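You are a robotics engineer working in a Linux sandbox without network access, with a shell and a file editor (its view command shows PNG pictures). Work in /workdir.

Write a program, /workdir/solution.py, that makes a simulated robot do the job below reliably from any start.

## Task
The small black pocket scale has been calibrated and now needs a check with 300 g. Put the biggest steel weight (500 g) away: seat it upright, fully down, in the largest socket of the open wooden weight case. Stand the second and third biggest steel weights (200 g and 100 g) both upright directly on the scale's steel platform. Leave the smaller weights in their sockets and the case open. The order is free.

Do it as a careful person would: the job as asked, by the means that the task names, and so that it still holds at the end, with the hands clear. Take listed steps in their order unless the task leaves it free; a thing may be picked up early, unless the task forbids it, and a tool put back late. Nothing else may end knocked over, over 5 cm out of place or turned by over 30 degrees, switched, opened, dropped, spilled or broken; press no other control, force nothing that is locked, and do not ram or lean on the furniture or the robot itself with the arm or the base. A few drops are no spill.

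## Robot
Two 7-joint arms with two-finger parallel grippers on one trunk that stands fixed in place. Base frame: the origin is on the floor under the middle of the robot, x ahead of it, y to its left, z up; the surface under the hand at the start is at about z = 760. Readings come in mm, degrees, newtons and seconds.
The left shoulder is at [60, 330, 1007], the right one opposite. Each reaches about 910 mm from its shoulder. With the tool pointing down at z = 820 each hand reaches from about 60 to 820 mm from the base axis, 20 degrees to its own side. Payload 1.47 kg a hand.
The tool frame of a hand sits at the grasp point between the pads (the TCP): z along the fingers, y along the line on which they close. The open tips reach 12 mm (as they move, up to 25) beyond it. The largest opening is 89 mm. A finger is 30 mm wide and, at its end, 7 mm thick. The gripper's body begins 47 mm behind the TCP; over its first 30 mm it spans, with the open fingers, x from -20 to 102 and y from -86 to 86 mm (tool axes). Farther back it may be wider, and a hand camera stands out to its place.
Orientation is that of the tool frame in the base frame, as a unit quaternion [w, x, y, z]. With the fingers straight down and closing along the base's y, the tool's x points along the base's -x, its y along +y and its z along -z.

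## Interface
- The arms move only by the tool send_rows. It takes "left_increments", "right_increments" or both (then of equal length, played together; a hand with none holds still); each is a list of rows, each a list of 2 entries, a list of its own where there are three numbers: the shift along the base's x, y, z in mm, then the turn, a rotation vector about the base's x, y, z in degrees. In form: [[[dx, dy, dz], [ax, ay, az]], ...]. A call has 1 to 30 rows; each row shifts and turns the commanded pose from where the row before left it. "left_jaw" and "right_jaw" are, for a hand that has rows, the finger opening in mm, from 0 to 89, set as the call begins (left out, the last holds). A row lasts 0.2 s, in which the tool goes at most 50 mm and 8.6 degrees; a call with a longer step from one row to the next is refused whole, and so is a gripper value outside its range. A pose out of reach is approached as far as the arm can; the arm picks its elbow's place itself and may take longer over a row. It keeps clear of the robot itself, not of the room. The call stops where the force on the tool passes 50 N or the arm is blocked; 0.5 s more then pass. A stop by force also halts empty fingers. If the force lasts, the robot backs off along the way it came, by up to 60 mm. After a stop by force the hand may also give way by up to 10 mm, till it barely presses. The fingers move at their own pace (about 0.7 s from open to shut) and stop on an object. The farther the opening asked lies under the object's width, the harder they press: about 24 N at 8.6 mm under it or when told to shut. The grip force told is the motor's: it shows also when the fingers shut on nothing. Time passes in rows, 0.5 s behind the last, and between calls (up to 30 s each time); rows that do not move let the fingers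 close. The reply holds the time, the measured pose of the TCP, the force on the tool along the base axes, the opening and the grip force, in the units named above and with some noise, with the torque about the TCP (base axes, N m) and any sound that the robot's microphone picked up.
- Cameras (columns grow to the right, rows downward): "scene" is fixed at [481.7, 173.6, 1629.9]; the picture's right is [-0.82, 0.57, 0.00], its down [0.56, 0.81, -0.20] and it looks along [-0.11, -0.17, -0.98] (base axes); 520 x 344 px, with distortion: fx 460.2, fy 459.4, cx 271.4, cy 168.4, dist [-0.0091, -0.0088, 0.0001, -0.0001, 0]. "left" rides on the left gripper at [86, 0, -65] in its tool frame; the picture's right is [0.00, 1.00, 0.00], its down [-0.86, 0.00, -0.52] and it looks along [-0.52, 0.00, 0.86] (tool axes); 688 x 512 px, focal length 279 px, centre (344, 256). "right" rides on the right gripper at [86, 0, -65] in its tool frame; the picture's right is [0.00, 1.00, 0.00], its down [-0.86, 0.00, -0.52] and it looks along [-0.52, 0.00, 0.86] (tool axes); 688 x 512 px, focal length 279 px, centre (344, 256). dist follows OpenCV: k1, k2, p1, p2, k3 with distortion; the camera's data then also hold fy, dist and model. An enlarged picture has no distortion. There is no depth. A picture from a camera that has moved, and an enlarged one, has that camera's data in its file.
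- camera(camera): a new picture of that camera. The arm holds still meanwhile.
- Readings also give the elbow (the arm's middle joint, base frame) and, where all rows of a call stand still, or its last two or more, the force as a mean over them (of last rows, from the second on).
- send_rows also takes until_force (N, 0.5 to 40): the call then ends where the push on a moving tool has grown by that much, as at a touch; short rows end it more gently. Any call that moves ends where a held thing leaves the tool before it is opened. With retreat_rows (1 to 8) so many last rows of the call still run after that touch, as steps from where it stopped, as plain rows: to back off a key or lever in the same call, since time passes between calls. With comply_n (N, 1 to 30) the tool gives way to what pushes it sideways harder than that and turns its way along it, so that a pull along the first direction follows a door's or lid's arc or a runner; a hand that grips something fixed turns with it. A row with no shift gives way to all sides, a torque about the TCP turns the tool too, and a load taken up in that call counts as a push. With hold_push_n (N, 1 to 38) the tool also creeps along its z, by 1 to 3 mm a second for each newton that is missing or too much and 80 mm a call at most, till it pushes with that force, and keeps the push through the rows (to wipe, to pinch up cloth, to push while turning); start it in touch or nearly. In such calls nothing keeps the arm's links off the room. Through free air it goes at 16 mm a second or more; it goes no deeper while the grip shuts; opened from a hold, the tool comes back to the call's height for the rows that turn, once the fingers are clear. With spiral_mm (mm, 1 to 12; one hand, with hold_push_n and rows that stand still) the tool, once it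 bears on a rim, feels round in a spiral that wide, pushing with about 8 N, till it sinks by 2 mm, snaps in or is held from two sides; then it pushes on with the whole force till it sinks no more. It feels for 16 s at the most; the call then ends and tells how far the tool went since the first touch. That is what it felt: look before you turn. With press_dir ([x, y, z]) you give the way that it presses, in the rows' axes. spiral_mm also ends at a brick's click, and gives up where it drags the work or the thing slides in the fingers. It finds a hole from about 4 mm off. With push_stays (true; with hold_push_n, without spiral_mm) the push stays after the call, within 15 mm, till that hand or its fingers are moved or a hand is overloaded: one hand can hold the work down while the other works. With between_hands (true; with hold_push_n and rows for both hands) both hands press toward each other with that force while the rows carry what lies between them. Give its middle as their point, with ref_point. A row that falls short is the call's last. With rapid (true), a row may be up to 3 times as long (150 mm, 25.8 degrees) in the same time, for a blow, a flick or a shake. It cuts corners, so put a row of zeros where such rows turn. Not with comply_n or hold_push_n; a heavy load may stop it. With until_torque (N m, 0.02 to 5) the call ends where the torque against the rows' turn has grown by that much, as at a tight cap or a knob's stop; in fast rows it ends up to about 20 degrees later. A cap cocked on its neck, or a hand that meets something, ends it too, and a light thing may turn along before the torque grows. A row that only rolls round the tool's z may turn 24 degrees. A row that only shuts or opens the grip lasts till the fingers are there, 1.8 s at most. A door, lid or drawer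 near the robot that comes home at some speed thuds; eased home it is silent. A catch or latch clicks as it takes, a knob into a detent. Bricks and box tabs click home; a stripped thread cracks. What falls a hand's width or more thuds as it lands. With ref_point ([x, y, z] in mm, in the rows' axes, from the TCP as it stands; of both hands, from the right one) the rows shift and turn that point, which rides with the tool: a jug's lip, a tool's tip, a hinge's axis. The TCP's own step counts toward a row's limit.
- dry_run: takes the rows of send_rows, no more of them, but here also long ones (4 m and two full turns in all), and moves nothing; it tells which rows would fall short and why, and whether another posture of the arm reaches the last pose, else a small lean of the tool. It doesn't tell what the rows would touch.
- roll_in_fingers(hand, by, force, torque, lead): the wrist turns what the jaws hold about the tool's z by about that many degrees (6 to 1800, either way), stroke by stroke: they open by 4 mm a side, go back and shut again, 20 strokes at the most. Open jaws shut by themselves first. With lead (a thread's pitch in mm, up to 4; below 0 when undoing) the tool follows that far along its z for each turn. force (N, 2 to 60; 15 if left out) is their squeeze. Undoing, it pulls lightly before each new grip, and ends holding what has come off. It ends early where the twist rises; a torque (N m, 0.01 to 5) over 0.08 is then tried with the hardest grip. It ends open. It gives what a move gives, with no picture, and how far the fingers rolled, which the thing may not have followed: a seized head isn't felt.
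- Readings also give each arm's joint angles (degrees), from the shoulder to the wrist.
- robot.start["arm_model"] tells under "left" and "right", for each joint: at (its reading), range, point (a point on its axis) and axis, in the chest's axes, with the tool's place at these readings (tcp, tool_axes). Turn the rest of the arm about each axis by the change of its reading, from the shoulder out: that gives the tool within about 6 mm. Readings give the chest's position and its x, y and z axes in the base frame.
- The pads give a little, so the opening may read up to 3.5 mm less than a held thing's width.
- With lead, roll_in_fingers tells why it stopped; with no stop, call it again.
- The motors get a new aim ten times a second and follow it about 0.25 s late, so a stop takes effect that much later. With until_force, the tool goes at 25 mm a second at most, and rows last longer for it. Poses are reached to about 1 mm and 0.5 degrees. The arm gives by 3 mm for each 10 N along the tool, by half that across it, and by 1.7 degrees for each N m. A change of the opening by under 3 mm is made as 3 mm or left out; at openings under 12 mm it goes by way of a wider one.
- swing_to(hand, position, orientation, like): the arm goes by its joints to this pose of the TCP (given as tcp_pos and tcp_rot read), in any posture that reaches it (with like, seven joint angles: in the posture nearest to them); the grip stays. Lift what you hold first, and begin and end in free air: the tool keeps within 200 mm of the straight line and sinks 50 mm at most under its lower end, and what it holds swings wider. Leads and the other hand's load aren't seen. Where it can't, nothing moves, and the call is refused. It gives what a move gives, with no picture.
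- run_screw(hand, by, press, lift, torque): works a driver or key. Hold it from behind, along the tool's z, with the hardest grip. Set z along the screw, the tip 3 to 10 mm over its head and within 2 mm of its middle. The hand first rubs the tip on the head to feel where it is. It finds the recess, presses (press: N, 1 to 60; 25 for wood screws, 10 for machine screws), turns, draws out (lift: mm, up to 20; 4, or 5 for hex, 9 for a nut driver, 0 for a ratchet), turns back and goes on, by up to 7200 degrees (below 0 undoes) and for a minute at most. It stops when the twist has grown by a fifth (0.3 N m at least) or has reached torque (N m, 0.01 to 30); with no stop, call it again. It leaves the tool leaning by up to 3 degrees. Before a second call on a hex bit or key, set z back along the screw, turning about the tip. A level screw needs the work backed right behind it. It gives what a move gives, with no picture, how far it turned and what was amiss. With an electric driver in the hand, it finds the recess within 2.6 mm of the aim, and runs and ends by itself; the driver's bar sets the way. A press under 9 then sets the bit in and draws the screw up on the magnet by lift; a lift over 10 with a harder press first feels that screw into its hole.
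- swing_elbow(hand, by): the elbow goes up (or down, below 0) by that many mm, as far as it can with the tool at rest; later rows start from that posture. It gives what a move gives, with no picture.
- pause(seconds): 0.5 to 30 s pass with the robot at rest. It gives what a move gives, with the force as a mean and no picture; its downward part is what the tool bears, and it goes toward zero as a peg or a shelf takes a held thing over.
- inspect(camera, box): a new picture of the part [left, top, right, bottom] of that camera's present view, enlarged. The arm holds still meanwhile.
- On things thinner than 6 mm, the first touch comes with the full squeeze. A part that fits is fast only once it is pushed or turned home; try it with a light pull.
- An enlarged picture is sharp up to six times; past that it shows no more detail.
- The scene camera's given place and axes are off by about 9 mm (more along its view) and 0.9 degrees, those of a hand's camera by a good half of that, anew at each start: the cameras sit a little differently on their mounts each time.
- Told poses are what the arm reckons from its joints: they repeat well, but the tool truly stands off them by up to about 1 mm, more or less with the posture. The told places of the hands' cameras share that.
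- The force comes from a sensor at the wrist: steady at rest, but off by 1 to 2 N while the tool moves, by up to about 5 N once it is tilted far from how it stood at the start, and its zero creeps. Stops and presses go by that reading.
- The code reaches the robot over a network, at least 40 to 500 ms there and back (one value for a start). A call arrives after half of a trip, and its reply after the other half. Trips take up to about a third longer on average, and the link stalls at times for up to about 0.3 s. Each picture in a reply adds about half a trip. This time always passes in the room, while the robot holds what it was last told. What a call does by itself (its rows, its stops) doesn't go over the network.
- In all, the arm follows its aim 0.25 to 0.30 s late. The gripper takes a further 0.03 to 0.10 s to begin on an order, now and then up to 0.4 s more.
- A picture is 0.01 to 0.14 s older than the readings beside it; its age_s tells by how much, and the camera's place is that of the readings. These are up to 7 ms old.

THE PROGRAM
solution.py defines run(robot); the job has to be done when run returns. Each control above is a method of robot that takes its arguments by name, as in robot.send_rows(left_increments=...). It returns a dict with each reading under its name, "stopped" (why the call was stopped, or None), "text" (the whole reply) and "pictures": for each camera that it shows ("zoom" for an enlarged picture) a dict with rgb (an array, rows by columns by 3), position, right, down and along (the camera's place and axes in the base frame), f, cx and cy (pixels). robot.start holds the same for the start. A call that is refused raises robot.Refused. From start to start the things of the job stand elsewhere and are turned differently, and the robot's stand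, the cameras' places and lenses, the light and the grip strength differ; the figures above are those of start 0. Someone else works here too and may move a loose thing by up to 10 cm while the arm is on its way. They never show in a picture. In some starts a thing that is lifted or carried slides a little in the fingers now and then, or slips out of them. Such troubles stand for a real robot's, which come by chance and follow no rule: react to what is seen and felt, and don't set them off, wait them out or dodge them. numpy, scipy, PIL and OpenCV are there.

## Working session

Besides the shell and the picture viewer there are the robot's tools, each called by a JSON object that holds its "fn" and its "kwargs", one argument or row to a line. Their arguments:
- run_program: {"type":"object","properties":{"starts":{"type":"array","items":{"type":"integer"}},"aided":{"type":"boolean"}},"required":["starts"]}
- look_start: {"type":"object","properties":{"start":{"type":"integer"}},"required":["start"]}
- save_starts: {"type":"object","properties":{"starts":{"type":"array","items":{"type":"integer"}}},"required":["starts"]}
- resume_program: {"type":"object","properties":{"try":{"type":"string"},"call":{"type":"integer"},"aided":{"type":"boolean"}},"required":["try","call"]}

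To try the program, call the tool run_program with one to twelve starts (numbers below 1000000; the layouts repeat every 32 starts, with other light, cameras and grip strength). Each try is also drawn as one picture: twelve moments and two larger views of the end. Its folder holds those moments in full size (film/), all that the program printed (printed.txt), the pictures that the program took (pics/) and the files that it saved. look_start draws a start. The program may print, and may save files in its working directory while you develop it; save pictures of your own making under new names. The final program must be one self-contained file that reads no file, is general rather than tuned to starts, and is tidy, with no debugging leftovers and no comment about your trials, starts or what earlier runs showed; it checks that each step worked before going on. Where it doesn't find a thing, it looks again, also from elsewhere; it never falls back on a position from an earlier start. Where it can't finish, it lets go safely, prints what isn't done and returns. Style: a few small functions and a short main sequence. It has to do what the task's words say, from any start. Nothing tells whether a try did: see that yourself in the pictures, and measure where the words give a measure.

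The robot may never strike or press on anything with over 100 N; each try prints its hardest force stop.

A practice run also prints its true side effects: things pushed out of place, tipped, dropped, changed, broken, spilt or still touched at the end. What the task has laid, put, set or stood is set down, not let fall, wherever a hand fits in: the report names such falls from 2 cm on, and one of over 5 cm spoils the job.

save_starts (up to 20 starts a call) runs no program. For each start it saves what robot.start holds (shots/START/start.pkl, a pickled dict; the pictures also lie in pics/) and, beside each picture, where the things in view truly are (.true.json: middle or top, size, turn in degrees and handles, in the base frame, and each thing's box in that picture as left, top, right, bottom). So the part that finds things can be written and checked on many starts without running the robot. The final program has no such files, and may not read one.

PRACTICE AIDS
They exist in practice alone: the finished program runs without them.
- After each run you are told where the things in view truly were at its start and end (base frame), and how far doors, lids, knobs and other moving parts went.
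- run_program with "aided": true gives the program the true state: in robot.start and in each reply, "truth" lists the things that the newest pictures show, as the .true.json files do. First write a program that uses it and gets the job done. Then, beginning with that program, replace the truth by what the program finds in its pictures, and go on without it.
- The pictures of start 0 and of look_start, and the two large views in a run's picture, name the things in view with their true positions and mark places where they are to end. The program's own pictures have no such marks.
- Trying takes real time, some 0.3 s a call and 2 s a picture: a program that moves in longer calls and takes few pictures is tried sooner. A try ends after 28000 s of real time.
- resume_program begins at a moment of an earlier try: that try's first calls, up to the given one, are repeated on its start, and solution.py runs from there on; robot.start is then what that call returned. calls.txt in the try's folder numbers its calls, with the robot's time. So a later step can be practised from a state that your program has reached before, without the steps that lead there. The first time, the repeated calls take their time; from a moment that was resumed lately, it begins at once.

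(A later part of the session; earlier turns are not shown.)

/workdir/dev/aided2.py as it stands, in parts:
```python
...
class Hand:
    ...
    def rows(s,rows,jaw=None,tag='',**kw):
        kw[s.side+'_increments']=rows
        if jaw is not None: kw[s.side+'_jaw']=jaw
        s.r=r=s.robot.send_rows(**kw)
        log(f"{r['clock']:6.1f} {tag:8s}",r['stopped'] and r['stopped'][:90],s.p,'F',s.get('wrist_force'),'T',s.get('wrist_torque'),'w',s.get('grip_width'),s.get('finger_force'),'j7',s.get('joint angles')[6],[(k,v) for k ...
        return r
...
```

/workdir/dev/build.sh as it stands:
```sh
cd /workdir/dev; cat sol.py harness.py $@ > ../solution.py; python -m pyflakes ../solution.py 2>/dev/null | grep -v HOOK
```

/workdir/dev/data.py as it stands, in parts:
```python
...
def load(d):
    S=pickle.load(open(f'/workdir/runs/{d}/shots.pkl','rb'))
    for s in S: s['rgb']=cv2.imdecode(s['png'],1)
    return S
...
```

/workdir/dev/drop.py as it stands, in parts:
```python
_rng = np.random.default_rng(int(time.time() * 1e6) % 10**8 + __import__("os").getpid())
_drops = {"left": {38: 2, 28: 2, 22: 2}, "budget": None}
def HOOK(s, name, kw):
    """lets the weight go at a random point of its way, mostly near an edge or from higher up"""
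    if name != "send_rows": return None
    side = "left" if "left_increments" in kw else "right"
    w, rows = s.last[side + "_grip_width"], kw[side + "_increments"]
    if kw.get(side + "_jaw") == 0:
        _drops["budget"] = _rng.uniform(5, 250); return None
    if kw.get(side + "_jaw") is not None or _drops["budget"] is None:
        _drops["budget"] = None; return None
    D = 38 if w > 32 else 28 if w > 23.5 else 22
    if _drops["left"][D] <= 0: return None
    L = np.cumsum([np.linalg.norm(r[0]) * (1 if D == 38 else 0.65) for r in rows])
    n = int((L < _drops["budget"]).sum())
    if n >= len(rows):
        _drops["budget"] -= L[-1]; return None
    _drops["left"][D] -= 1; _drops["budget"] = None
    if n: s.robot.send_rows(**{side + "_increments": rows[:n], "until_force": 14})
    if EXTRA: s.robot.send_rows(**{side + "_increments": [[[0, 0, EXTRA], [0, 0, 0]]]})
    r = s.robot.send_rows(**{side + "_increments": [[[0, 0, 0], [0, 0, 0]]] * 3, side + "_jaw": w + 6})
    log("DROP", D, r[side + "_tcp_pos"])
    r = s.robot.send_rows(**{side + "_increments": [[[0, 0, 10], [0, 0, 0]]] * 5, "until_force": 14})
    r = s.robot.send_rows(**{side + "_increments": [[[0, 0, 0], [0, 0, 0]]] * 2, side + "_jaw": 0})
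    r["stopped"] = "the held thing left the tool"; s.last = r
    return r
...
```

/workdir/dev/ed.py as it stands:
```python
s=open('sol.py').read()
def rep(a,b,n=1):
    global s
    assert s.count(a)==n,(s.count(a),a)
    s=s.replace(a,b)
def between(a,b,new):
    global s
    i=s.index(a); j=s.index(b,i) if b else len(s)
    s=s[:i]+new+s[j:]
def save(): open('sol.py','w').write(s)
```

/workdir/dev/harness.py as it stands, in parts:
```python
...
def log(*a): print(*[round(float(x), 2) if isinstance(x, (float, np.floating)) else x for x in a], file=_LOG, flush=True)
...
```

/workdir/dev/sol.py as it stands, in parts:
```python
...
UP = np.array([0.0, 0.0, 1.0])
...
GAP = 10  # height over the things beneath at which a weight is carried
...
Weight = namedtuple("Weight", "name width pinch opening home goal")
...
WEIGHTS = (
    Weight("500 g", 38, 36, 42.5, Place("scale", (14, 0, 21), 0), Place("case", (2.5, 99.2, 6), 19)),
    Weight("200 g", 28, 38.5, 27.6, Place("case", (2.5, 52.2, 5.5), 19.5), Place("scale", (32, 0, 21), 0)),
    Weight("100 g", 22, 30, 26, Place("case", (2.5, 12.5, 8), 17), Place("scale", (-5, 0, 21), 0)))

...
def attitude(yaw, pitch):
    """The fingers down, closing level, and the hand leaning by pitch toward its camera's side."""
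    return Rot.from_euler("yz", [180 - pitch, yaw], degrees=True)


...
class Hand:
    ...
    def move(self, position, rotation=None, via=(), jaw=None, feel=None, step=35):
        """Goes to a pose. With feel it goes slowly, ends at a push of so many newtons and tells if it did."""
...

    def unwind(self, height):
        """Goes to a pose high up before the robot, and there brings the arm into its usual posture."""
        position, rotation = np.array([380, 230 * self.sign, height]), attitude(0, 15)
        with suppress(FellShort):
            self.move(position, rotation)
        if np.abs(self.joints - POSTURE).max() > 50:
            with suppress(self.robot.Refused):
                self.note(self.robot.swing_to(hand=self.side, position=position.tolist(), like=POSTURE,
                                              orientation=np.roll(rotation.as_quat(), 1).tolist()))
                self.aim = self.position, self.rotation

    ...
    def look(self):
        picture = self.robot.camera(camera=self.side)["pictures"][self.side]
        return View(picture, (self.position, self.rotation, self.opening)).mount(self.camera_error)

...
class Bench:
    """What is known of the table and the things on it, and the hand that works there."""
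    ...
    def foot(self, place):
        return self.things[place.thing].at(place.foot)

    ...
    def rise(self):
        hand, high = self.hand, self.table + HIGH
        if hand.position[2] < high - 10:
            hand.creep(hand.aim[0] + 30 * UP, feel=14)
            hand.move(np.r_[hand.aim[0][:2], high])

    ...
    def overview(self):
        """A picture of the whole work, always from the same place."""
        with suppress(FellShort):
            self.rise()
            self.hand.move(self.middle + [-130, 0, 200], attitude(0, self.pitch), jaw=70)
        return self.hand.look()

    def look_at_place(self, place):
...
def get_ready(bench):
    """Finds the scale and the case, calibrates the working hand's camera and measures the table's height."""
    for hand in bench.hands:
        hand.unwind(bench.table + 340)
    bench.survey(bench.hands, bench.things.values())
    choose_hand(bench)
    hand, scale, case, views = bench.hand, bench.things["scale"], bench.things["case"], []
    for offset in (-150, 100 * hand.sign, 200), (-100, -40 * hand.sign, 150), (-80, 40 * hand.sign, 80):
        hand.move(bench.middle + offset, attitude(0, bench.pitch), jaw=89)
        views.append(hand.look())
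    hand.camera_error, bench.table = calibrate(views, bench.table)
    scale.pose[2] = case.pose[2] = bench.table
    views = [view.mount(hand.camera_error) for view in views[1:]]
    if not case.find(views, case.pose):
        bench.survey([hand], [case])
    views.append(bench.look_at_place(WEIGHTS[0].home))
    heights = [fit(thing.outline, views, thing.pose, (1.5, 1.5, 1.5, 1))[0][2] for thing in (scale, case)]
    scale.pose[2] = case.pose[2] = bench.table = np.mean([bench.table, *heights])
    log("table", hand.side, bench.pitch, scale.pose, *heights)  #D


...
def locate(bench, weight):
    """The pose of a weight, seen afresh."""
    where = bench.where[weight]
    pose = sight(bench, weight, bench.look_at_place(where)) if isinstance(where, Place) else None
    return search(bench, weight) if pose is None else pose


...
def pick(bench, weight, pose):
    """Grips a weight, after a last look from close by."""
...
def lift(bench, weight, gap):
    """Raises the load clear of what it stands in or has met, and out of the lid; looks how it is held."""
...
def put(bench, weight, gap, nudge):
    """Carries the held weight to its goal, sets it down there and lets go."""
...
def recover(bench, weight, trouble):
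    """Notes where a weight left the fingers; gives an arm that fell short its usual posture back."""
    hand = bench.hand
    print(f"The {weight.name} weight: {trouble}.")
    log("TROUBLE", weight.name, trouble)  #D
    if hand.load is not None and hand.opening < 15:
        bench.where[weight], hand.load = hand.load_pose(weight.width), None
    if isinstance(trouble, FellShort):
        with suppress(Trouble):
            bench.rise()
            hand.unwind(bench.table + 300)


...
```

View /workdir/dev/m.png

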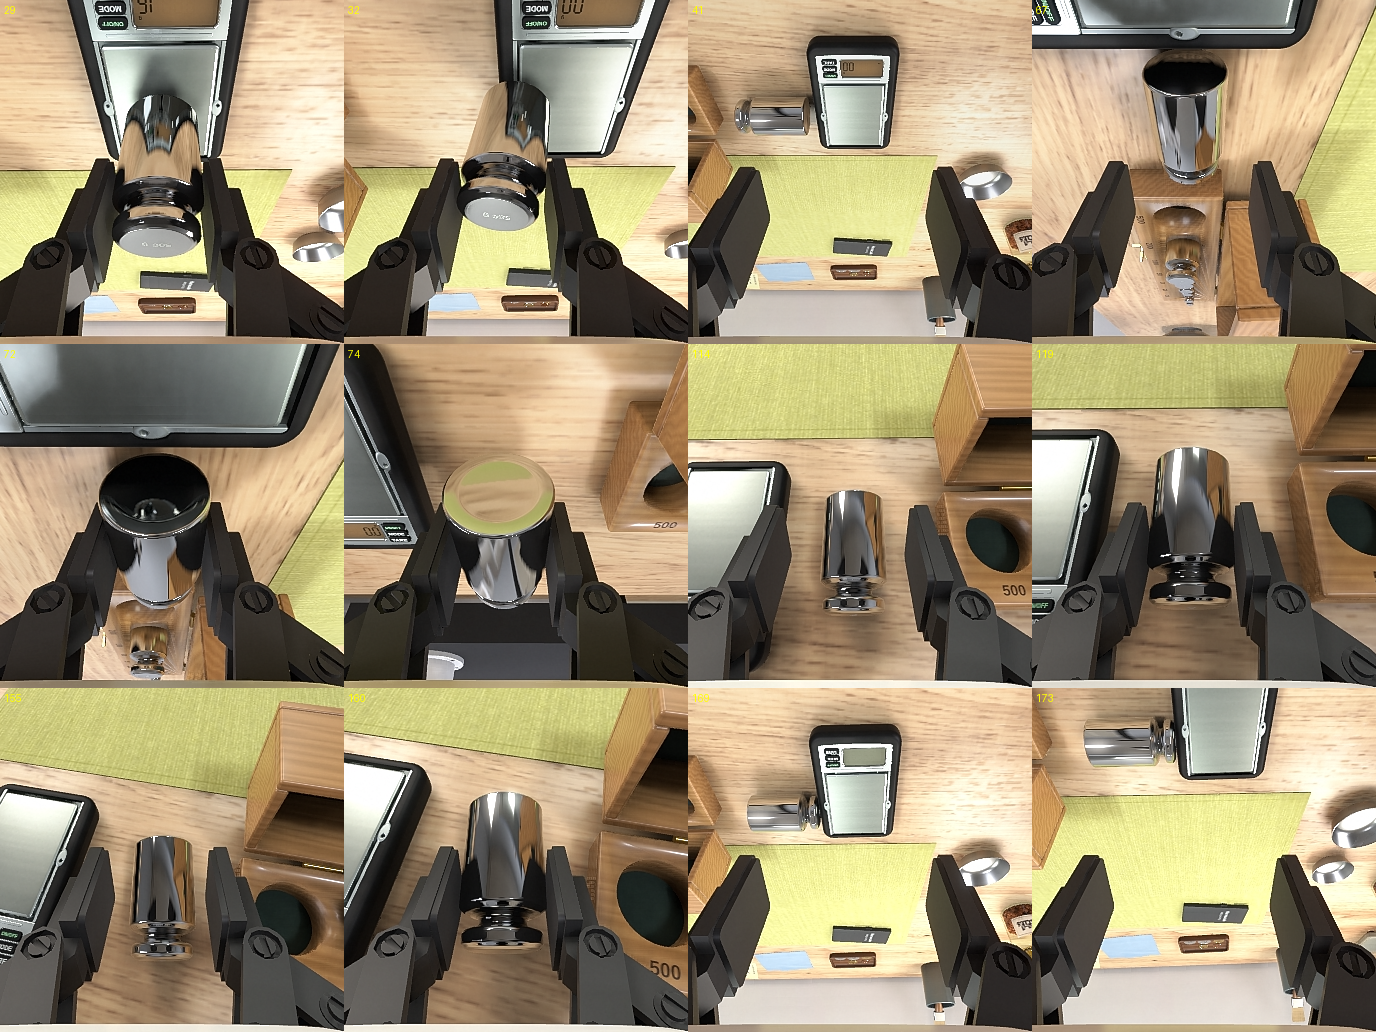

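```bash
cd /workdir/dev; cat > exp4.py <<'EOF'

def _run(robot):
    print("\n".join(l for l in robot.start["text"].splitlines() if l.startswith(("left", "stop"))))
    for k, v in _T.items():
        if "calib" in k: print(k, v)
EOF
sh build.sh exp4.py; cd ../runs/027_start1268; python - <<'EOF'
import json
m=json.load(open('/workdir/dev/m1268.json'))
for c in [int(k) for k in m if 160<int(k)<800][:60]:
    d=json.load(open(m[str(c)][:-3]+'json')); print(c,[round(x) for x in d['position']],[round(x,1) for x in d['along']],end='; ')
EOF
```

```text
165 [346, 147, 1114] [0.7, -0.0, -0.7]; 167 [383, 224, 1071] [0.7, 0.0, -0.7]; 169 [395, 254, 975] [0.7, 0.0, -0.7]; 171 [476, 106, 975] [0.7, 0.0, -0.7]; 173 [472, 232, 974] [0.7, 0.0, -0.7]; 175 [391, 181, 976] [0.7, 0.0, -0.7]; 177 [472, 31, 976] [0.7, 0.0, -0.7]; 179 [491, 212, 973] [0.7, 0.0, -0.7]; 181 [441, 266, 974] [0.7, 0.0, -0.7]; 183 [514, 124, 973] [0.7, 0.0, -0.7]; 185 [486, 214, 973] [0.7, 0.0, -0.7]; 187 [353, 246, 975] [0.7, 0.0, -0.7]; 189 [432, 97, 976] [0.7, 0.0, -0.7]; 289 [347, 147, 1114] [0.7, 0.0, -0.7]; 291 [385, 225, 1072] [0.7, 0.0, -0.7]; 293 [395, 259, 974] [0.7, 0.0, -0.7]; 295 [476, 111, 975] [0.7, 0.0, -0.7]; 297 [472, 223, 974] [0.7, 0.0, -0.7]; 299 [392, 181, 975] [0.7, 0.0, -0.7]; 301 [472, 31, 977] [0.7, 0.0, -0.7]; 303 [490, 204, 973] [0.7, 0.0, -0.7]; 305 [441, 265, 974] [0.7, 0.0, -0.7]; 307 [514, 124, 974] [0.7, 0.0, -0.7]; 309 [486, 213, 973] [0.7, 0.0, -0.7]; 311 [352, 247, 975] [0.7, 0.0, -0.7]; 313 [432, 96, 975] [0.7, 0.0, -0.7]; 412 [347, 147, 1114] [0.7, 0.0, -0.7]; 414 [384, 226, 1072] [0.7, 0.0, -0.7]; 416 [388, 240, 1028] [0.7, 0.0, -0.7]; 418 [476, 109, 974] [0.7, 0.0, -0.7]; 420 [472, 222, 974] [0.7, 0.0, -0.7]; 422 [391, 183, 975] [0.7, -0.0, -0.7]; 424 [473, 32, 976] [0.7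, -0.0, -0.7]; 426 [489, 202, 973] [0.7, 0.0, -0.7]; 428 [441, 265, 974] [0.7, 0.0, -0.7]; 430 [515, 124, 974] [0.7, 0.0, -0.7]; 432 [483, 224, 974] [0.7, 0.0, -0.7]; 434 [352, 245, 975] [0.7, 0.0, -0.7]; 436 [432, 96, 976] [0.7, 0.0, -0.7]; 533 [347, 144, 1112] [0.7, 0.0, -0.7]; 535 [389, 232, 1066] [0.7, 0.0, -0.7]; 537 [395, 258, 975] [0.7, 0.0, -0.7]; 539 [476, 111, 976] [0.7, 0.0, -0.7]; 541 [471, 223, 974] [0.7, 0.0, -0.7]; 543 [391, 180, 976] [0.7, -0.0, -0.7]; 545 [472, 30, 975] [0.7, 0.0, -0.7]; 547 [490, 201, 973] [0.7, 0.0, -0.7]; 549 [434, 267, 973] [0.7, 0.0, -0.7]; 551 [515, 119, 974] [0.7, 0.0, -0.7]; 553 [486, 210, 973] [0.7, 0.0, -0.7]; 555 [351, 247, 976] [0.7, -0.0, -0.7]; 557 [432, 97, 978] [0.7, 0.0, -0.7]; 559 [464, 245, 975] [0.7, 0.0, -0.7]; 561 [405, 190, 976] [0.7, 0.0, -0.7]; 563 [484, 40, 975] [0.7, 0.0, -0.7]; 565 [348, 145, 1112] [0.7, 0.0, -0.7]; 567 [388, 233, 1066] [0.7, 0.0, -0.7]; 569 [395, 259, 974] [0.7, 0.0, -0.7]; 571 [476, 112, 975] [0.7, 0.0, -0.7]; 573 [471, 233, 974] [0.7, 0.0, -0.7]; 
```

{"fn": "resume_program", "kwargs": {
  "try": "027_start1268",
  "call": 190,
  "aided": true
}}

```text
start 1268: the program ran to its end; ended at 363 s after 0 calls; force stops 0; side effects: none; picture: runs/031_start1268/film.png
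truly, at the start (base frame, mm): calibration weight middle [584.0, 258.0, 814.0], turned -90.0 degrees; five hundred gram socket top [573.0, 87.0, 766.0], turned -90.0 degrees; two hundred gram weight middle [573.0, 40.0, 790.0], turned -109.0 degrees; pocket scale platform top [584.0, 258.0, 781.0], turned -90.0 degrees; hundred gram weight middle [573.0, 1.0, 788.0], turned -98.0 degrees; fifty gram weight middle [573.0, -33.0, 787.0], turned -87.0 degrees; twenty gram weight middle [573.0, -63.0, 787.0], turned -76.0 degrees; weight case lid middle [641.0, -12.0, 820.0], turned to 92.0 degrees (shut 0.0, open 92.0); twenty gram weight middle [573.0, -90.0, 787.0], turned -65.0 degrees; case hook middle [531.0, 5.0, 775.0], turned to 70.0 degrees (shut 0.0, open 70.0); ten gram weight middle [573.0, -116.0, 787.0], turned -54.0 degrees; weight case middle [570.0, -12.0, 773.0], turned -90.0 degrees; tare key middle [521.0, 238.0, 780.0], slid to -0.0 (shut 0.0, open 1.0); mode key middle [528.0, 238.0, 779.0], slid to -0.0 (shut 0.0, open 1.0); power key middle [534.0, 238.0, 779.0], slid to -0.0 (shut 0.0, open 1.0); pocket scale middle [570.0, 258.0, 771.0], turned -90.0 degrees
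truly, at the end (base frame, mm): calibration weight middle [593.0, 189.0, 779.0], turned 0.0 degrees; five hundred gram socket top [573.0, 87.0, 766.0], turned -90.0 degrees; two hundred gram weight middle [573.0, 40.0, 790.0], turned -109.0 degrees; pocket scale platform top [584.0, 261.0, 781.0], turned -89.0 degrees; hundred gram weight middle [573.0, 0.0, 788.0], turned -98.0 degrees; case hook middle [532.0, 5.0, 775.0], turned to 70.0 degrees (shut 0.0, open 70.0); weight case lid middle [641.0, -12.0, 820.0], turned to 92.0 degrees (shut 0.0, open 92.0); fifty gram weight middle [573.0, -34.0, 787.0], turned -87.0 degrees; weight case middle [570.0, -12.0, 773.0], turned -90.0 degrees; twenty gram weight middle [573.0, -63.0, 787.0], turned -76.0 degrees; pocket scale middle [570.0, 261.0, 771.0], turned -89.0 degrees; twenty gram weight middle [573.0, -90.0, 787.0], turned -65.0 degrees; ten gram weight middle [573.0, -116.0, 787.0], turned -54.0 degrees; woven mat middle [830.0, 130.0, 761.0], its own corners [[665.0, 360.0, 761.0], [665.0, -100.0, 761.0], [995.0, -100.0, 761.0], [995.0, 360.0, 761.0]], 100% lying open; tester slider middle [695.0, -187.0, 777.0], slid to 0.0 (shut 0.0, open 20.0); battery tester middle [716.0, -220.0, 770.0], turned -90.0 degrees
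truly, parts that move: weight case lid turns from 0 (shut) to 92 (open) degrees: 92 at the start, 92 to 92 on the way, 92 at the end; case hook turns from 0 (shut) to 70 (open) degrees: 70 at the start, 70 to 70 on the way, 70 at the end; tare key slides from 0 (shut) to 1 (open) mm: -0 at the start, -0 to -0 on the way, -0 at the end; mode key slides from 0 (shut) to 1 (open) mm: -0 at the start, -0 to -0 on the way, -0 at the end; power key slides from 0 (shut) to 1 (open) mm: -0 at the start, -0 to -0 on the way, -0 at the end; left work table drawer slides from 0 (shut) to 661 (open) mm: 0 at the start, 0 to 0 on the way, 0 at the end; tester slider slides from 0 (shut) to 20 (open) mm: 0 at the start, 0 to 0 on the way, 0 at the end
left hand would fall short: row 1, 2, 3, 4, 5, 6, 7, 8, 9 (row 1: joint 3, 5 at its end (1 is at the shoulder); short by 14.0 mm and 12.0 degrees; another posture of the arm reaches the last pose)
calibration weight {'name': 'calibration weight', 'centre': [593.0, 189.0, 779.0], 'size': [38.0, 38.0, 66.0], 'yaw': 0.0, 'tilt': 90, 'foot_top_z': [759.0, 800.0], 'c': array([593., 189., 779.])}
```

```bash
cd /workdir/dev; grep -E "^(calib|table)" ../runs/028_start1268/log.txt; cat > exp5.py <<'EOF'

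def state(robot, side, error, case, scale):
    bench = Bench(robot); bench.hand = bench.hands[side == "right"]; bench.hand.camera_error = np.array(error)
    bench.things["case"].pose, bench.things["scale"].pose = np.array([*case, 760., 0]), np.array([*scale, 760., 0])
    bench.middle = np.mean([bench.foot(p) + 100 * UP for w in WEIGHTS for p in (w.home, w.goal)], 0)
    return bench
def HOOK(s, name, kw):
    if name != "send_rows" or not SPLIT: return None
    side = "left" if "left_increments" in kw else "right"; rows = kw[side + "_increments"]
    if len(rows) <= 6 or not 15 < s.last[side + "_grip_width"] < 40 or kw.get("until_force") != 6: return None
    for i in range(0, len(rows), 6):
        r = s.send_rows(**{**kw, side + "_increments": rows[i:i + 6]}); s.camera(camera=side)
        R = Rot.from_quat(np.roll(r[side + "_tcp_rot"], -1)); c = _T["calibration weight"]["c"]
        log("   INHAND", R.inv().apply(c - r[side + "_tcp_pos"]), "tilt", _T["calibration weight"]["tilt"], "gravity", R.inv().apply(-UP), "grip", r[side + "_finger_force"])
        if r["stopped"]: break
    return r
SPLIT = True
def _run(robot):
    bench = state(robot, "left", ERR, (570.3, -12), (570.3, 258))
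    w = WEIGHTS[0]; c = _T["calibration weight"]["c"]; log(_T["calibration weight"])
    bench.where[w] = np.r_[c, -90, 0]; bench.before = bench.overview()
    pose = locate(bench, w); pick(bench, w, pose); log("load", bench.hand.load)
    lift(bench, w, GAP); put(bench, w, GAP, 0)
EOF
python - <<'EOF'
import re
l=[l for l in open('../runs/028_start1268/log.txt') if l.startswith('calib')][0]
open('exp5.py','a').write('ERR = %s\n'%[float(x) for x in re.findall(r'\[([^\]]*)\]',l)[0].split()])
EOF
sh build.sh exp5.py
```

```text
calib [ 6.12  6.11 -5.25  0.14 -0.17 -0.11] 759.3 1.81 [252, 249, 196]
table left 15 [570.1  257.5  759.81   0.09] 759.7 760.43
```

{"fn": "resume_program", "kwargs": {
  "try": "027_start1268",
  "call": 106,
  "aided": true
}}

```text
start 1268: the program ran to its end; ended at 239 s after 21 calls; force stops 0; side effects: none; picture: runs/032_start1268/film.png
truly, at the start (base frame, mm): calibration weight middle [584.0, 258.0, 814.0], turned -90.0 degrees; five hundred gram socket top [573.0, 87.0, 766.0], turned -90.0 degrees; two hundred gram weight middle [573.0, 40.0, 790.0], turned -109.0 degrees; pocket scale platform top [584.0, 258.0, 781.0], turned -90.0 degrees; hundred gram weight middle [573.0, 1.0, 788.0], turned -98.0 degrees; fifty gram weight middle [573.0, -33.0, 787.0], turned -87.0 degrees; twenty gram weight middle [573.0, -63.0, 787.0], turned -76.0 degrees; weight case lid middle [641.0, -12.0, 820.0], turned to 92.0 degrees (shut 0.0, open 92.0); twenty gram weight middle [573.0, -90.0, 787.0], turned -65.0 degrees; case hook middle [531.0, 5.0, 775.0], turned to 70.0 degrees (shut 0.0, open 70.0); ten gram weight middle [573.0, -116.0, 787.0], turned -54.0 degrees; weight case middle [570.0, -12.0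, 773.0], turned -90.0 degrees; tare key middle [521.0, 238.0, 780.0], slid to -0.0 (shut 0.0, open 1.0); mode key middle [528.0, 238.0, 779.0], slid to -0.0 (shut 0.0, open 1.0); power key middle [534.0, 238.0, 779.0], slid to -0.0 (shut 0.0, open 1.0); pocket scale middle [570.0, 258.0, 771.0], turned -90.0 degrees
truly, at the end (base frame, mm): calibration weight middle [566.0, 173.0, 779.0], turned 90.0 degrees; five hundred gram socket top [573.0, 87.0, 766.0], turned -90.0 degrees; two hundred gram weight middle [573.0, 40.0, 790.0], turned -109.0 degrees; pocket scale platform top [584.0, 258.0, 781.0], turned -90.0 degrees; hundred gram weight middle [573.0, 1.0, 788.0], turned -98.0 degrees; power key middle [534.0, 238.0, 780.0], slid to -0.0 (shut 0.0, open 1.0); mode key middle [528.0, 238.0, 780.0], slid to -0.0 (shut 0.0, open 1.0); tare key middle [521.0, 238.0, 780.0], slid to -0.0 (shut 0.0, open 1.0); pocket scale middle [570.0, 258.0, 771.0], turned -90.0 degrees; case hook middle [531.0, 5.0, 775.0], turned to 70.0 degrees (shut 0.0, open 70.0); weight case lid middle [641.0, -12.0, 820.0], turned to 92.0 degrees (shut 0.0, open 92.0); weight case middle [570.0, -12.0, 773.0], turned -90.0 degrees; fifty gram weight middle [573.0, -33.0, 787.0], turned -87.0 degrees; twenty gram weight middle [573.0, -63.0, 787.0], turned -76.0 degrees; twenty gram weight middle [573.0, -90.0, 787.0], turned -65.0 degrees; ten gram weight middle [573.0, -116.0, 787.0], turned -54.0 degrees
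truly, parts that move: weight case lid turns from 0 (shut) to 92 (open) degrees: 92 at the start, 92 to 92 on the way, 92 at the end; case hook turns from 0 (shut) to 70 (open) degrees: 70 at the start, 70 to 70 on the way, 70 at the end; tare key slides from 0 (shut) to 1 (open) mm: -0 at the start, -0 to -0 on the way, -0 at the end; mode key slides from 0 (shut) to 1 (open) mm: -0 at the start, -0 to -0 on the way, -0 at the end; power key slides from 0 (shut) to 1 (open) mm: -0 at the start, -0 to -0 on the way, -0 at the end; left work table drawer slides from 0 (shut) to 661 (open) mm: 0 at the start, 0 to 0 on the way, 0 at the end; tester slider slides from 0 (shut) to 20 (open) mm: 0 at the start, 0 to 0 on the way, 0 at the end
CRASH
```

```bash
cd /workdir/dev; d=$(ls -d ../runs/032_*); grep -v "^   look" $d/log.txt | awk '/^search/{f=1} f' | grep -v "TRUE" | cut -c1-170 | head -70
```

```text
search 500 g [578.17 260.92 813.15  -2.97   5.93] 0.13
    218.5 send_ l [556.6, 323.0, 935.3] F [-0.7, -0.2, -0.1] w 70.3 J -98 -67 76 124 74 78 134 {'left_jaw': 70} 
    220.3 send_ l [475.6, 173.5, 935.3] F [-0.2, -0.1, -0.1] w 70.0 J -70 -77 69 133 73 82 153 {'left_jaw': 70} 
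    222.2 send_ l [555.3, 23.0, 935.1] F [-0.5, -0.1, -0.2] w 70.0 J -83 -76 79 102 76 83 172 {'left_jaw': 70} 
find scale [569.75 258.   760.     0.12] 1.53
find case [570.05 -12.82 760.     0.22] 1.13
examine 500 g [565.76 172.27 778.03 -89.73  -0.33] 0.5 0.18 [566. 173. 779.]
search 500 g [565.76 172.27 778.03 -89.73  -0.33] 0.5
   dry every row is in reach
grasp 2.5 [-120.     -0.21  180.  ] [-24.69  -0.09   9.49] 52 38
    235.6 send_ l [544.2, 158.3, 935.6] F [-0.7, -0.2, 0.4] w 70.3 J -60 -92 87 143 117 43 -18 {'left_jaw': 70} 
    236.8 send_ l [543.5, 170.5, 935.3] F [-0.5, -0.3, 0.4] w 70.0 J -60 -92 89 145 124 40 -38 {'left_jaw': 70} 
    238.3 send_ l [543.5, 170.4, 935.4] F [-0.4, -0.4, 0.5] w 52.5 J -60 -92 89 145 124 40 -38 {'left_jaw': 52.0} 
    239.1 send_ l [543.6, 170.3, 930.5] F [-0.5, -0.3, 0.2] w 52.1 J -60 -92 90 145 124 40 -38 {'until_force': 6}  left hand out of reach, approached as far as the arm ca
Traceback (most recent call last):
  File "solution.py", line 987, in run
    try: _run(_Robot(robot))
         ~~~~^^^^^^^^^^^^^^^
  File "solution.py", line 1011, in _run
    pose = locate(bench, w); pick(bench, w, pose); log("load", bench.hand.load)
                             ~~~~^^^^^^^^^^^^^^^^
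  File "solution.py", line 743, in pick
    hand.creep(pose[:3] + grasp.offset + above)
    ~~~~~~~~~~^^^^^^^^^^^^^^^^^^^^^^^^^^^^^^^^^
  File "solution.py", line 401, in creep
    if self.move(position, rotation, via, feel=feel):
       ~~~~~~~~~^^^^^^^^^^^^^^^^^^^^^^^^^^^^^^^^^^^^
  File "solution.py", line 384, in move
    raise FellShort("the arm fell short")
<run_path>.FellShort: the arm fell short
```

```bash
cd /workdir/dev; cat > e.py <<'EOF'
exec(open('ed.py').read())
rep('''    def unwind(self, height):
        """Goes to a pose high up before the robot, and there brings the arm into its usual posture."""
        position, rotation = np.array([380, 230 * self.sign, height]), attitude(0, 15)
        with suppress(FellShort):
            self.move(position, rotation)
''','''    def unwind(self, position, rotation):
        """Goes to a pose high over the table, and there brings the arm into its usual posture."""
        with suppress(FellShort):
            self.move(position, rotation, jaw=70 if self.load is None else None)
''')
rep('''        """A picture of the whole work, always from the same place."""
        with suppress(FellShort):
            self.rise()
            self.hand.move(self.middle + [-130, 0, 200], attitude(0, self.pitch), jaw=70)
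        return self.hand.look()
''','''        """A picture of the whole work, always from the same place and in the usual posture."""
        with suppress(FellShort):
            self.rise()
        self.hand.unwind(self.middle + [-130, 0, 200], attitude(0, self.pitch))
        return self.hand.look()
''')
rep('hand.unwind(bench.table + 340)','hand.unwind(np.array([380, 230 * hand.sign, bench.table + 340]), attitude(0, 15))')
rep('''    if isinstance(trouble, FellShort):
        with suppress(Trouble):
            bench.rise()
            hand.unwind(bench.table + 300)
''','''    if isinstance(trouble, FellShort):
        with suppress(Trouble):
            bench.overview()
''')
rep('Weight("200 g", 28, 38.5, 27.6,','Weight("200 g", 28, 40, 28,')
rep('Weight("100 g", 22, 30, 26,','Weight("100 g", 22, 27.3, 25.6,')
save()
EOF
python e.py; sh build.sh exp5.py
```

```text
(no output)
```

{"fn": "resume_program", "kwargs": {
  "try": "027_start1268",
  "call": 106,
  "aided": true
}}

```text
start 1268: the program ran to its end; ended at 283 s after 49 calls; force stops 0; side effects: none; picture: runs/033_start1268/film.png
truly, at the start (base frame, mm): calibration weight middle [584.0, 258.0, 814.0], turned -90.0 degrees; five hundred gram socket top [573.0, 87.0, 766.0], turned -90.0 degrees; two hundred gram weight middle [573.0, 40.0, 790.0], turned -109.0 degrees; pocket scale platform top [584.0, 258.0, 781.0], turned -90.0 degrees; hundred gram weight middle [573.0, 1.0, 788.0], turned -98.0 degrees; fifty gram weight middle [573.0, -33.0, 787.0], turned -87.0 degrees; twenty gram weight middle [573.0, -63.0, 787.0], turned -76.0 degrees; weight case lid middle [641.0, -12.0, 820.0], turned to 92.0 degrees (shut 0.0, open 92.0); twenty gram weight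 middle [573.0, -90.0, 787.0], turned -65.0 degrees; case hook middle [531.0, 5.0, 775.0], turned to 70.0 degrees (shut 0.0, open 70.0); ten gram weight middle [573.0, -116.0, 787.0], turned -54.0 degrees; weight case middle [570.0, -12.0, 773.0], turned -90.0 degrees; tare key middle [521.0, 238.0, 780.0], slid to -0.0 (shut 0.0, open 1.0); mode key middle [528.0, 238.0, 779.0], slid to -0.0 (shut 0.0, open 1.0); power key middle [534.0, 238.0, 779.0], slid to -0.0 (shut 0.0, open 1.0); pocket scale middle [570.0, 258.0, 771.0], turned -90.0 degrees
truly, at the end (base frame, mm): calibration weight middle [571.0, 87.0, 799.0], turned -7.0 degrees; five hundred gram socket top [572.0, 87.0, 766.0], turned -90.0 degrees; two hundred gram weight middle [572.0, 40.0, 790.0], turned -109.0 degrees; pocket scale platform top [584.0, 258.0, 781.0], turned -90.0 degrees; hundred gram weight middle [572.0, 1.0, 788.0], turned -98.0 degrees; case hook middle [531.0, 5.0, 775.0], turned to 70.0 degrees (shut 0.0, open 70.0); weight case middle [569.0, -12.0, 773.0], turned -90.0 degrees; fifty gram weight middle [572.0, -33.0, 787.0], turned -87.0 degrees; weight case lid middle [640.0, -12.0, 820.0], turned to 92.0 degrees (shut 0.0, open 92.0); twenty gram weight middle [573.0, -63.0, 787.0], turned -76.0 degrees; power key middle [534.0, 238.0, 780.0], slid to -0.0 (shut 0.0, open 1.0); mode key middle [528.0, 238.0, 780.0], slid to -0.0 (shut 0.0, open 1.0); tare key middle [521.0, 238.0, 780.0], slid to -0.0 (shut 0.0, open 1.0); pocket scale middle [570.0, 258.0, 771.0], turned -90.0 degrees; twenty gram weight middle [573.0, -90.0, 787.0], turned -65.0 degrees; ten gram weight middle [573.0, -116.0, 787.0], turned -54.0 degrees
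truly, parts that move: weight case lid turns from 0 (shut) to 92 (open) degrees: 92 at the start, 92 to 92 on the way, 92 at the end; case hook turns from 0 (shut) to 70 (open) degrees: 70 at the start, 70 to 70 on the way, 70 at the end; tare key slides from 0 (shut) to 1 (open) mm: -0 at the start, -0 to -0 on the way, -0 at the end; mode key slides from 0 (shut) to 1 (open) mm: -0 at the start, -0 to -0 on the way, -0 at the end; power key slides from 0 (shut) to 1 (open) mm: -0 at the start, -0 to -0 on the way, -0 at the end; tester slider slides from 0 (shut) to 20 (open) mm: 0 at the start, 0 to 0 on the way, 0 at the end; left work table drawer slides from 0 (shut) to 661 (open) mm: 0 at the start, 0 to 0 on the way, 0 at the end
```

```bash
cd /workdir/dev; d=$(ls -d ../runs/033_*); grep swing $d/log.txt | cut -c1-120; grep -v "^   look" $d/log.txt | awk '/^grasp/{f=1} f' | grep -v "TRUE" | cut -c1-150 | head -60
```

```text
    209.5 swing l [448.9, 150.7, 1073.6] F [0.1, 0.3, 0.0] w 70.0 J 55 -22 -22 124 -18 66 -141 {'position': [448.3833333
grasp 2.5 [-120.     0.2 -180. ] [-24.69   0.09   9.49] 52 38
    241.8 send_ l [541.0, 157.4, 935.7] F [-0.2, -0.2, 0.4] w 70.3 J 112 22 -79 152 30 -24 -7 {'left_jaw': 70} 
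    243.0 send_ l [540.0, 171.6, 934.7] F [-0.5, -0.5, 0.2] w 70.3 J 102 20 -69 154 32 -35 7 {'left_jaw': 70} 
    244.4 send_ l [539.9, 171.5, 934.6] F [-0.4, -0.4, 0.2] w 52.5 J 102 20 -69 154 32 -35 7 {'left_jaw': 52.0} 
    249.3 send_ l [540.2, 170.9, 831.6] F [-0.3, 0.0, 0.3] w 52.1 J 76 40 -45 152 20 -49 31 {'until_force': 6} 
sight 500 g [567.21 171.15 779.   -91.76   1.03] [ 1.5  -1.14] 0.65
    250.3 send_ l [542.1, 171.0, 831.5] F [-0.3, -0.4, 0.4] w 52.1 J 76 41 -45 152 20 -49 31 {'until_force': 6} 
    253.9 send_ l [542.0, 170.6, 787.7] F [-0.4, -0.3, 0.4] w 52.5 J 72 50 -39 148 21 -53 36 {'until_force': 4} 
    255.3 send_ l [542.0, 170.8, 787.9] F [-0.6, 0.4, 0.6] w 37.4 J 71 50 -39 148 20 -53 36 {'left_jaw': 0.0} 
load [[22.21 -0.54 54.43]
 [-0.53 -0.   -0.85]]
    256.4 send_ l [542.2, 170.6, 799.3] F [-1.2, 0.3, 1.5] w 38.1 J 73 48 -41 149 20 -52 36 {'until_force': 14} 
load 500 g [  1.13 -13.78   0.     0.  ] 0.52
carry 59.16 30 [1793, 2353]
    258.7 send_ l [542.5, 159.5, 814.5] F [-0.4, -0.3, -4.9] w 37.4 J 81 44 -50 150 12 -43 16 {'until_force': 6} 
   INHAND [-6.41 -0.04 29.83] tilt 84 gravity [-0.76  0.34  0.56] grip 27.7
    260.8 send_ l [543.6, 145.7, 833.2] F [-0.3, -0.3, -4.7] w 37.4 J 91 41 -63 150 -1 -31 -5 {'until_force': 6} 
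   INHAND [-6.65 -0.05 30.57] tilt 72 gravity [-0.46  0.63  0.63] grip 28.0
    263.6 send_ l [543.6, 137.1, 877.4] F [-0.7, -0.4, -4.6] w 37.4 J 102 33 -77 149 -11 -19 -20 {'until_force': 6} 
   INHAND [-6.13 -0.17 30.22] tilt 63 gravity [-0.24  0.71  0.66] grip 27.7
    265.8 send_ l [544.8, 122.3, 902.7] F [0.2, -0.3, -5.2] w 37.4 J 108 24 -86 144 -28 -6 -42 {'until_force': 6} 
   INHAND [-6.87 -0.29 30.31] tilt 46 gravity [0.14 0.68 0.72] grip 27.9
    268.4 send_ l [545.3, 110.2, 894.0] F [-0.4, -0.3, -5.0] w 37.4 J 100 18 -78 139 -39 1 -60 {'until_force': 6} 
   INHAND [-6.21 -0.36 30.67] tilt 31 gravity [0.39 0.5  0.77] grip 28.1
    271.1 send_ l [545.7, 102.7, 857.1] F [-0.4, 0.3, -4.9] w 37.4 J 84 20 -61 137 -43 0 -71 {'until_force': 6} 
   INHAND [-6.58  0.5  30.29] tilt 21 gravity [0.49 0.35 0.8 ] grip 27.7
    273.1 send_ l [546.8, 85.8, 853.6] F [0.0, -0.4, -5.5] w 37.4 J 62 15 -36 132 -40 10 -113 {'until_force': 6} 
   INHAND [-6.69  0.01 29.52] tilt 2 gravity [ 0.53 -0.01  0.85] grip 27.9
load 500 g [-0.85  1.41  0.    0.  ] 0.85
find case [570.31 -12.79 760.     0.36] 0.77
rim [0.57 0.28] 1.14
    274.7 send_ l [549.0, 86.7, 853.5] F [-0.5, -0.6, -5.2] w 37.4 J 62 15 -36 132 -40 10 -113 {'until_force': 6} 
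    275.7 send_ l [549.4, 88.0, 846.1] F [-0.5, -0.1, -5.3] w 37.4 J 62 16 -36 132 -40 8 -112 {'until_force': 3} 
    276.7 send_ l [549.1, 86.5, 843.8] F [-0.4, -0.8, -5.0] w 37.4 J 62 17 -36 132 -40 8 -112 {'until_force': 3} 
    278.7 send_ l [549.5, 87.3, 836.4] F [-0.2, -0.3, -5.2] w 37.4 J 62 18 -36 132 -41 7 -111 {'until_force': 3} 
    281.6 send_ l [549.4, 87.0, 821.4] F [0.1, -0.4, -3.0] w 37.4 J 62 21 -37 132 -42 4 -109 {'until_force': 7} stopped in row 11 (left hand): the for
lower [ 0.08  0.1  -0.74]
    282.6 send_ l [549.4, 87.0, 821.5] F [-0.5, -0.1, 0.1] w 41.3 J 62 21 -37 132 -42 4 -109 {'left_jaw': 41.9} 
```

```bash
cd /workdir/dev; sed 's/{38: 2, 28: 2, 22: 2}/{38: 2, 28: 0, 22: 0}/; s/_rng.uniform(5, 250)/_rng.uniform(35, 165)/; s/    if name != "send_rows": return None/    if s.last["clock"] > 1000: raise RuntimeError("cap")\n    if name != "send_rows": return None/' drop.py > drop5.py; sh build.sh drop5.py
```

```text
(no output)
```

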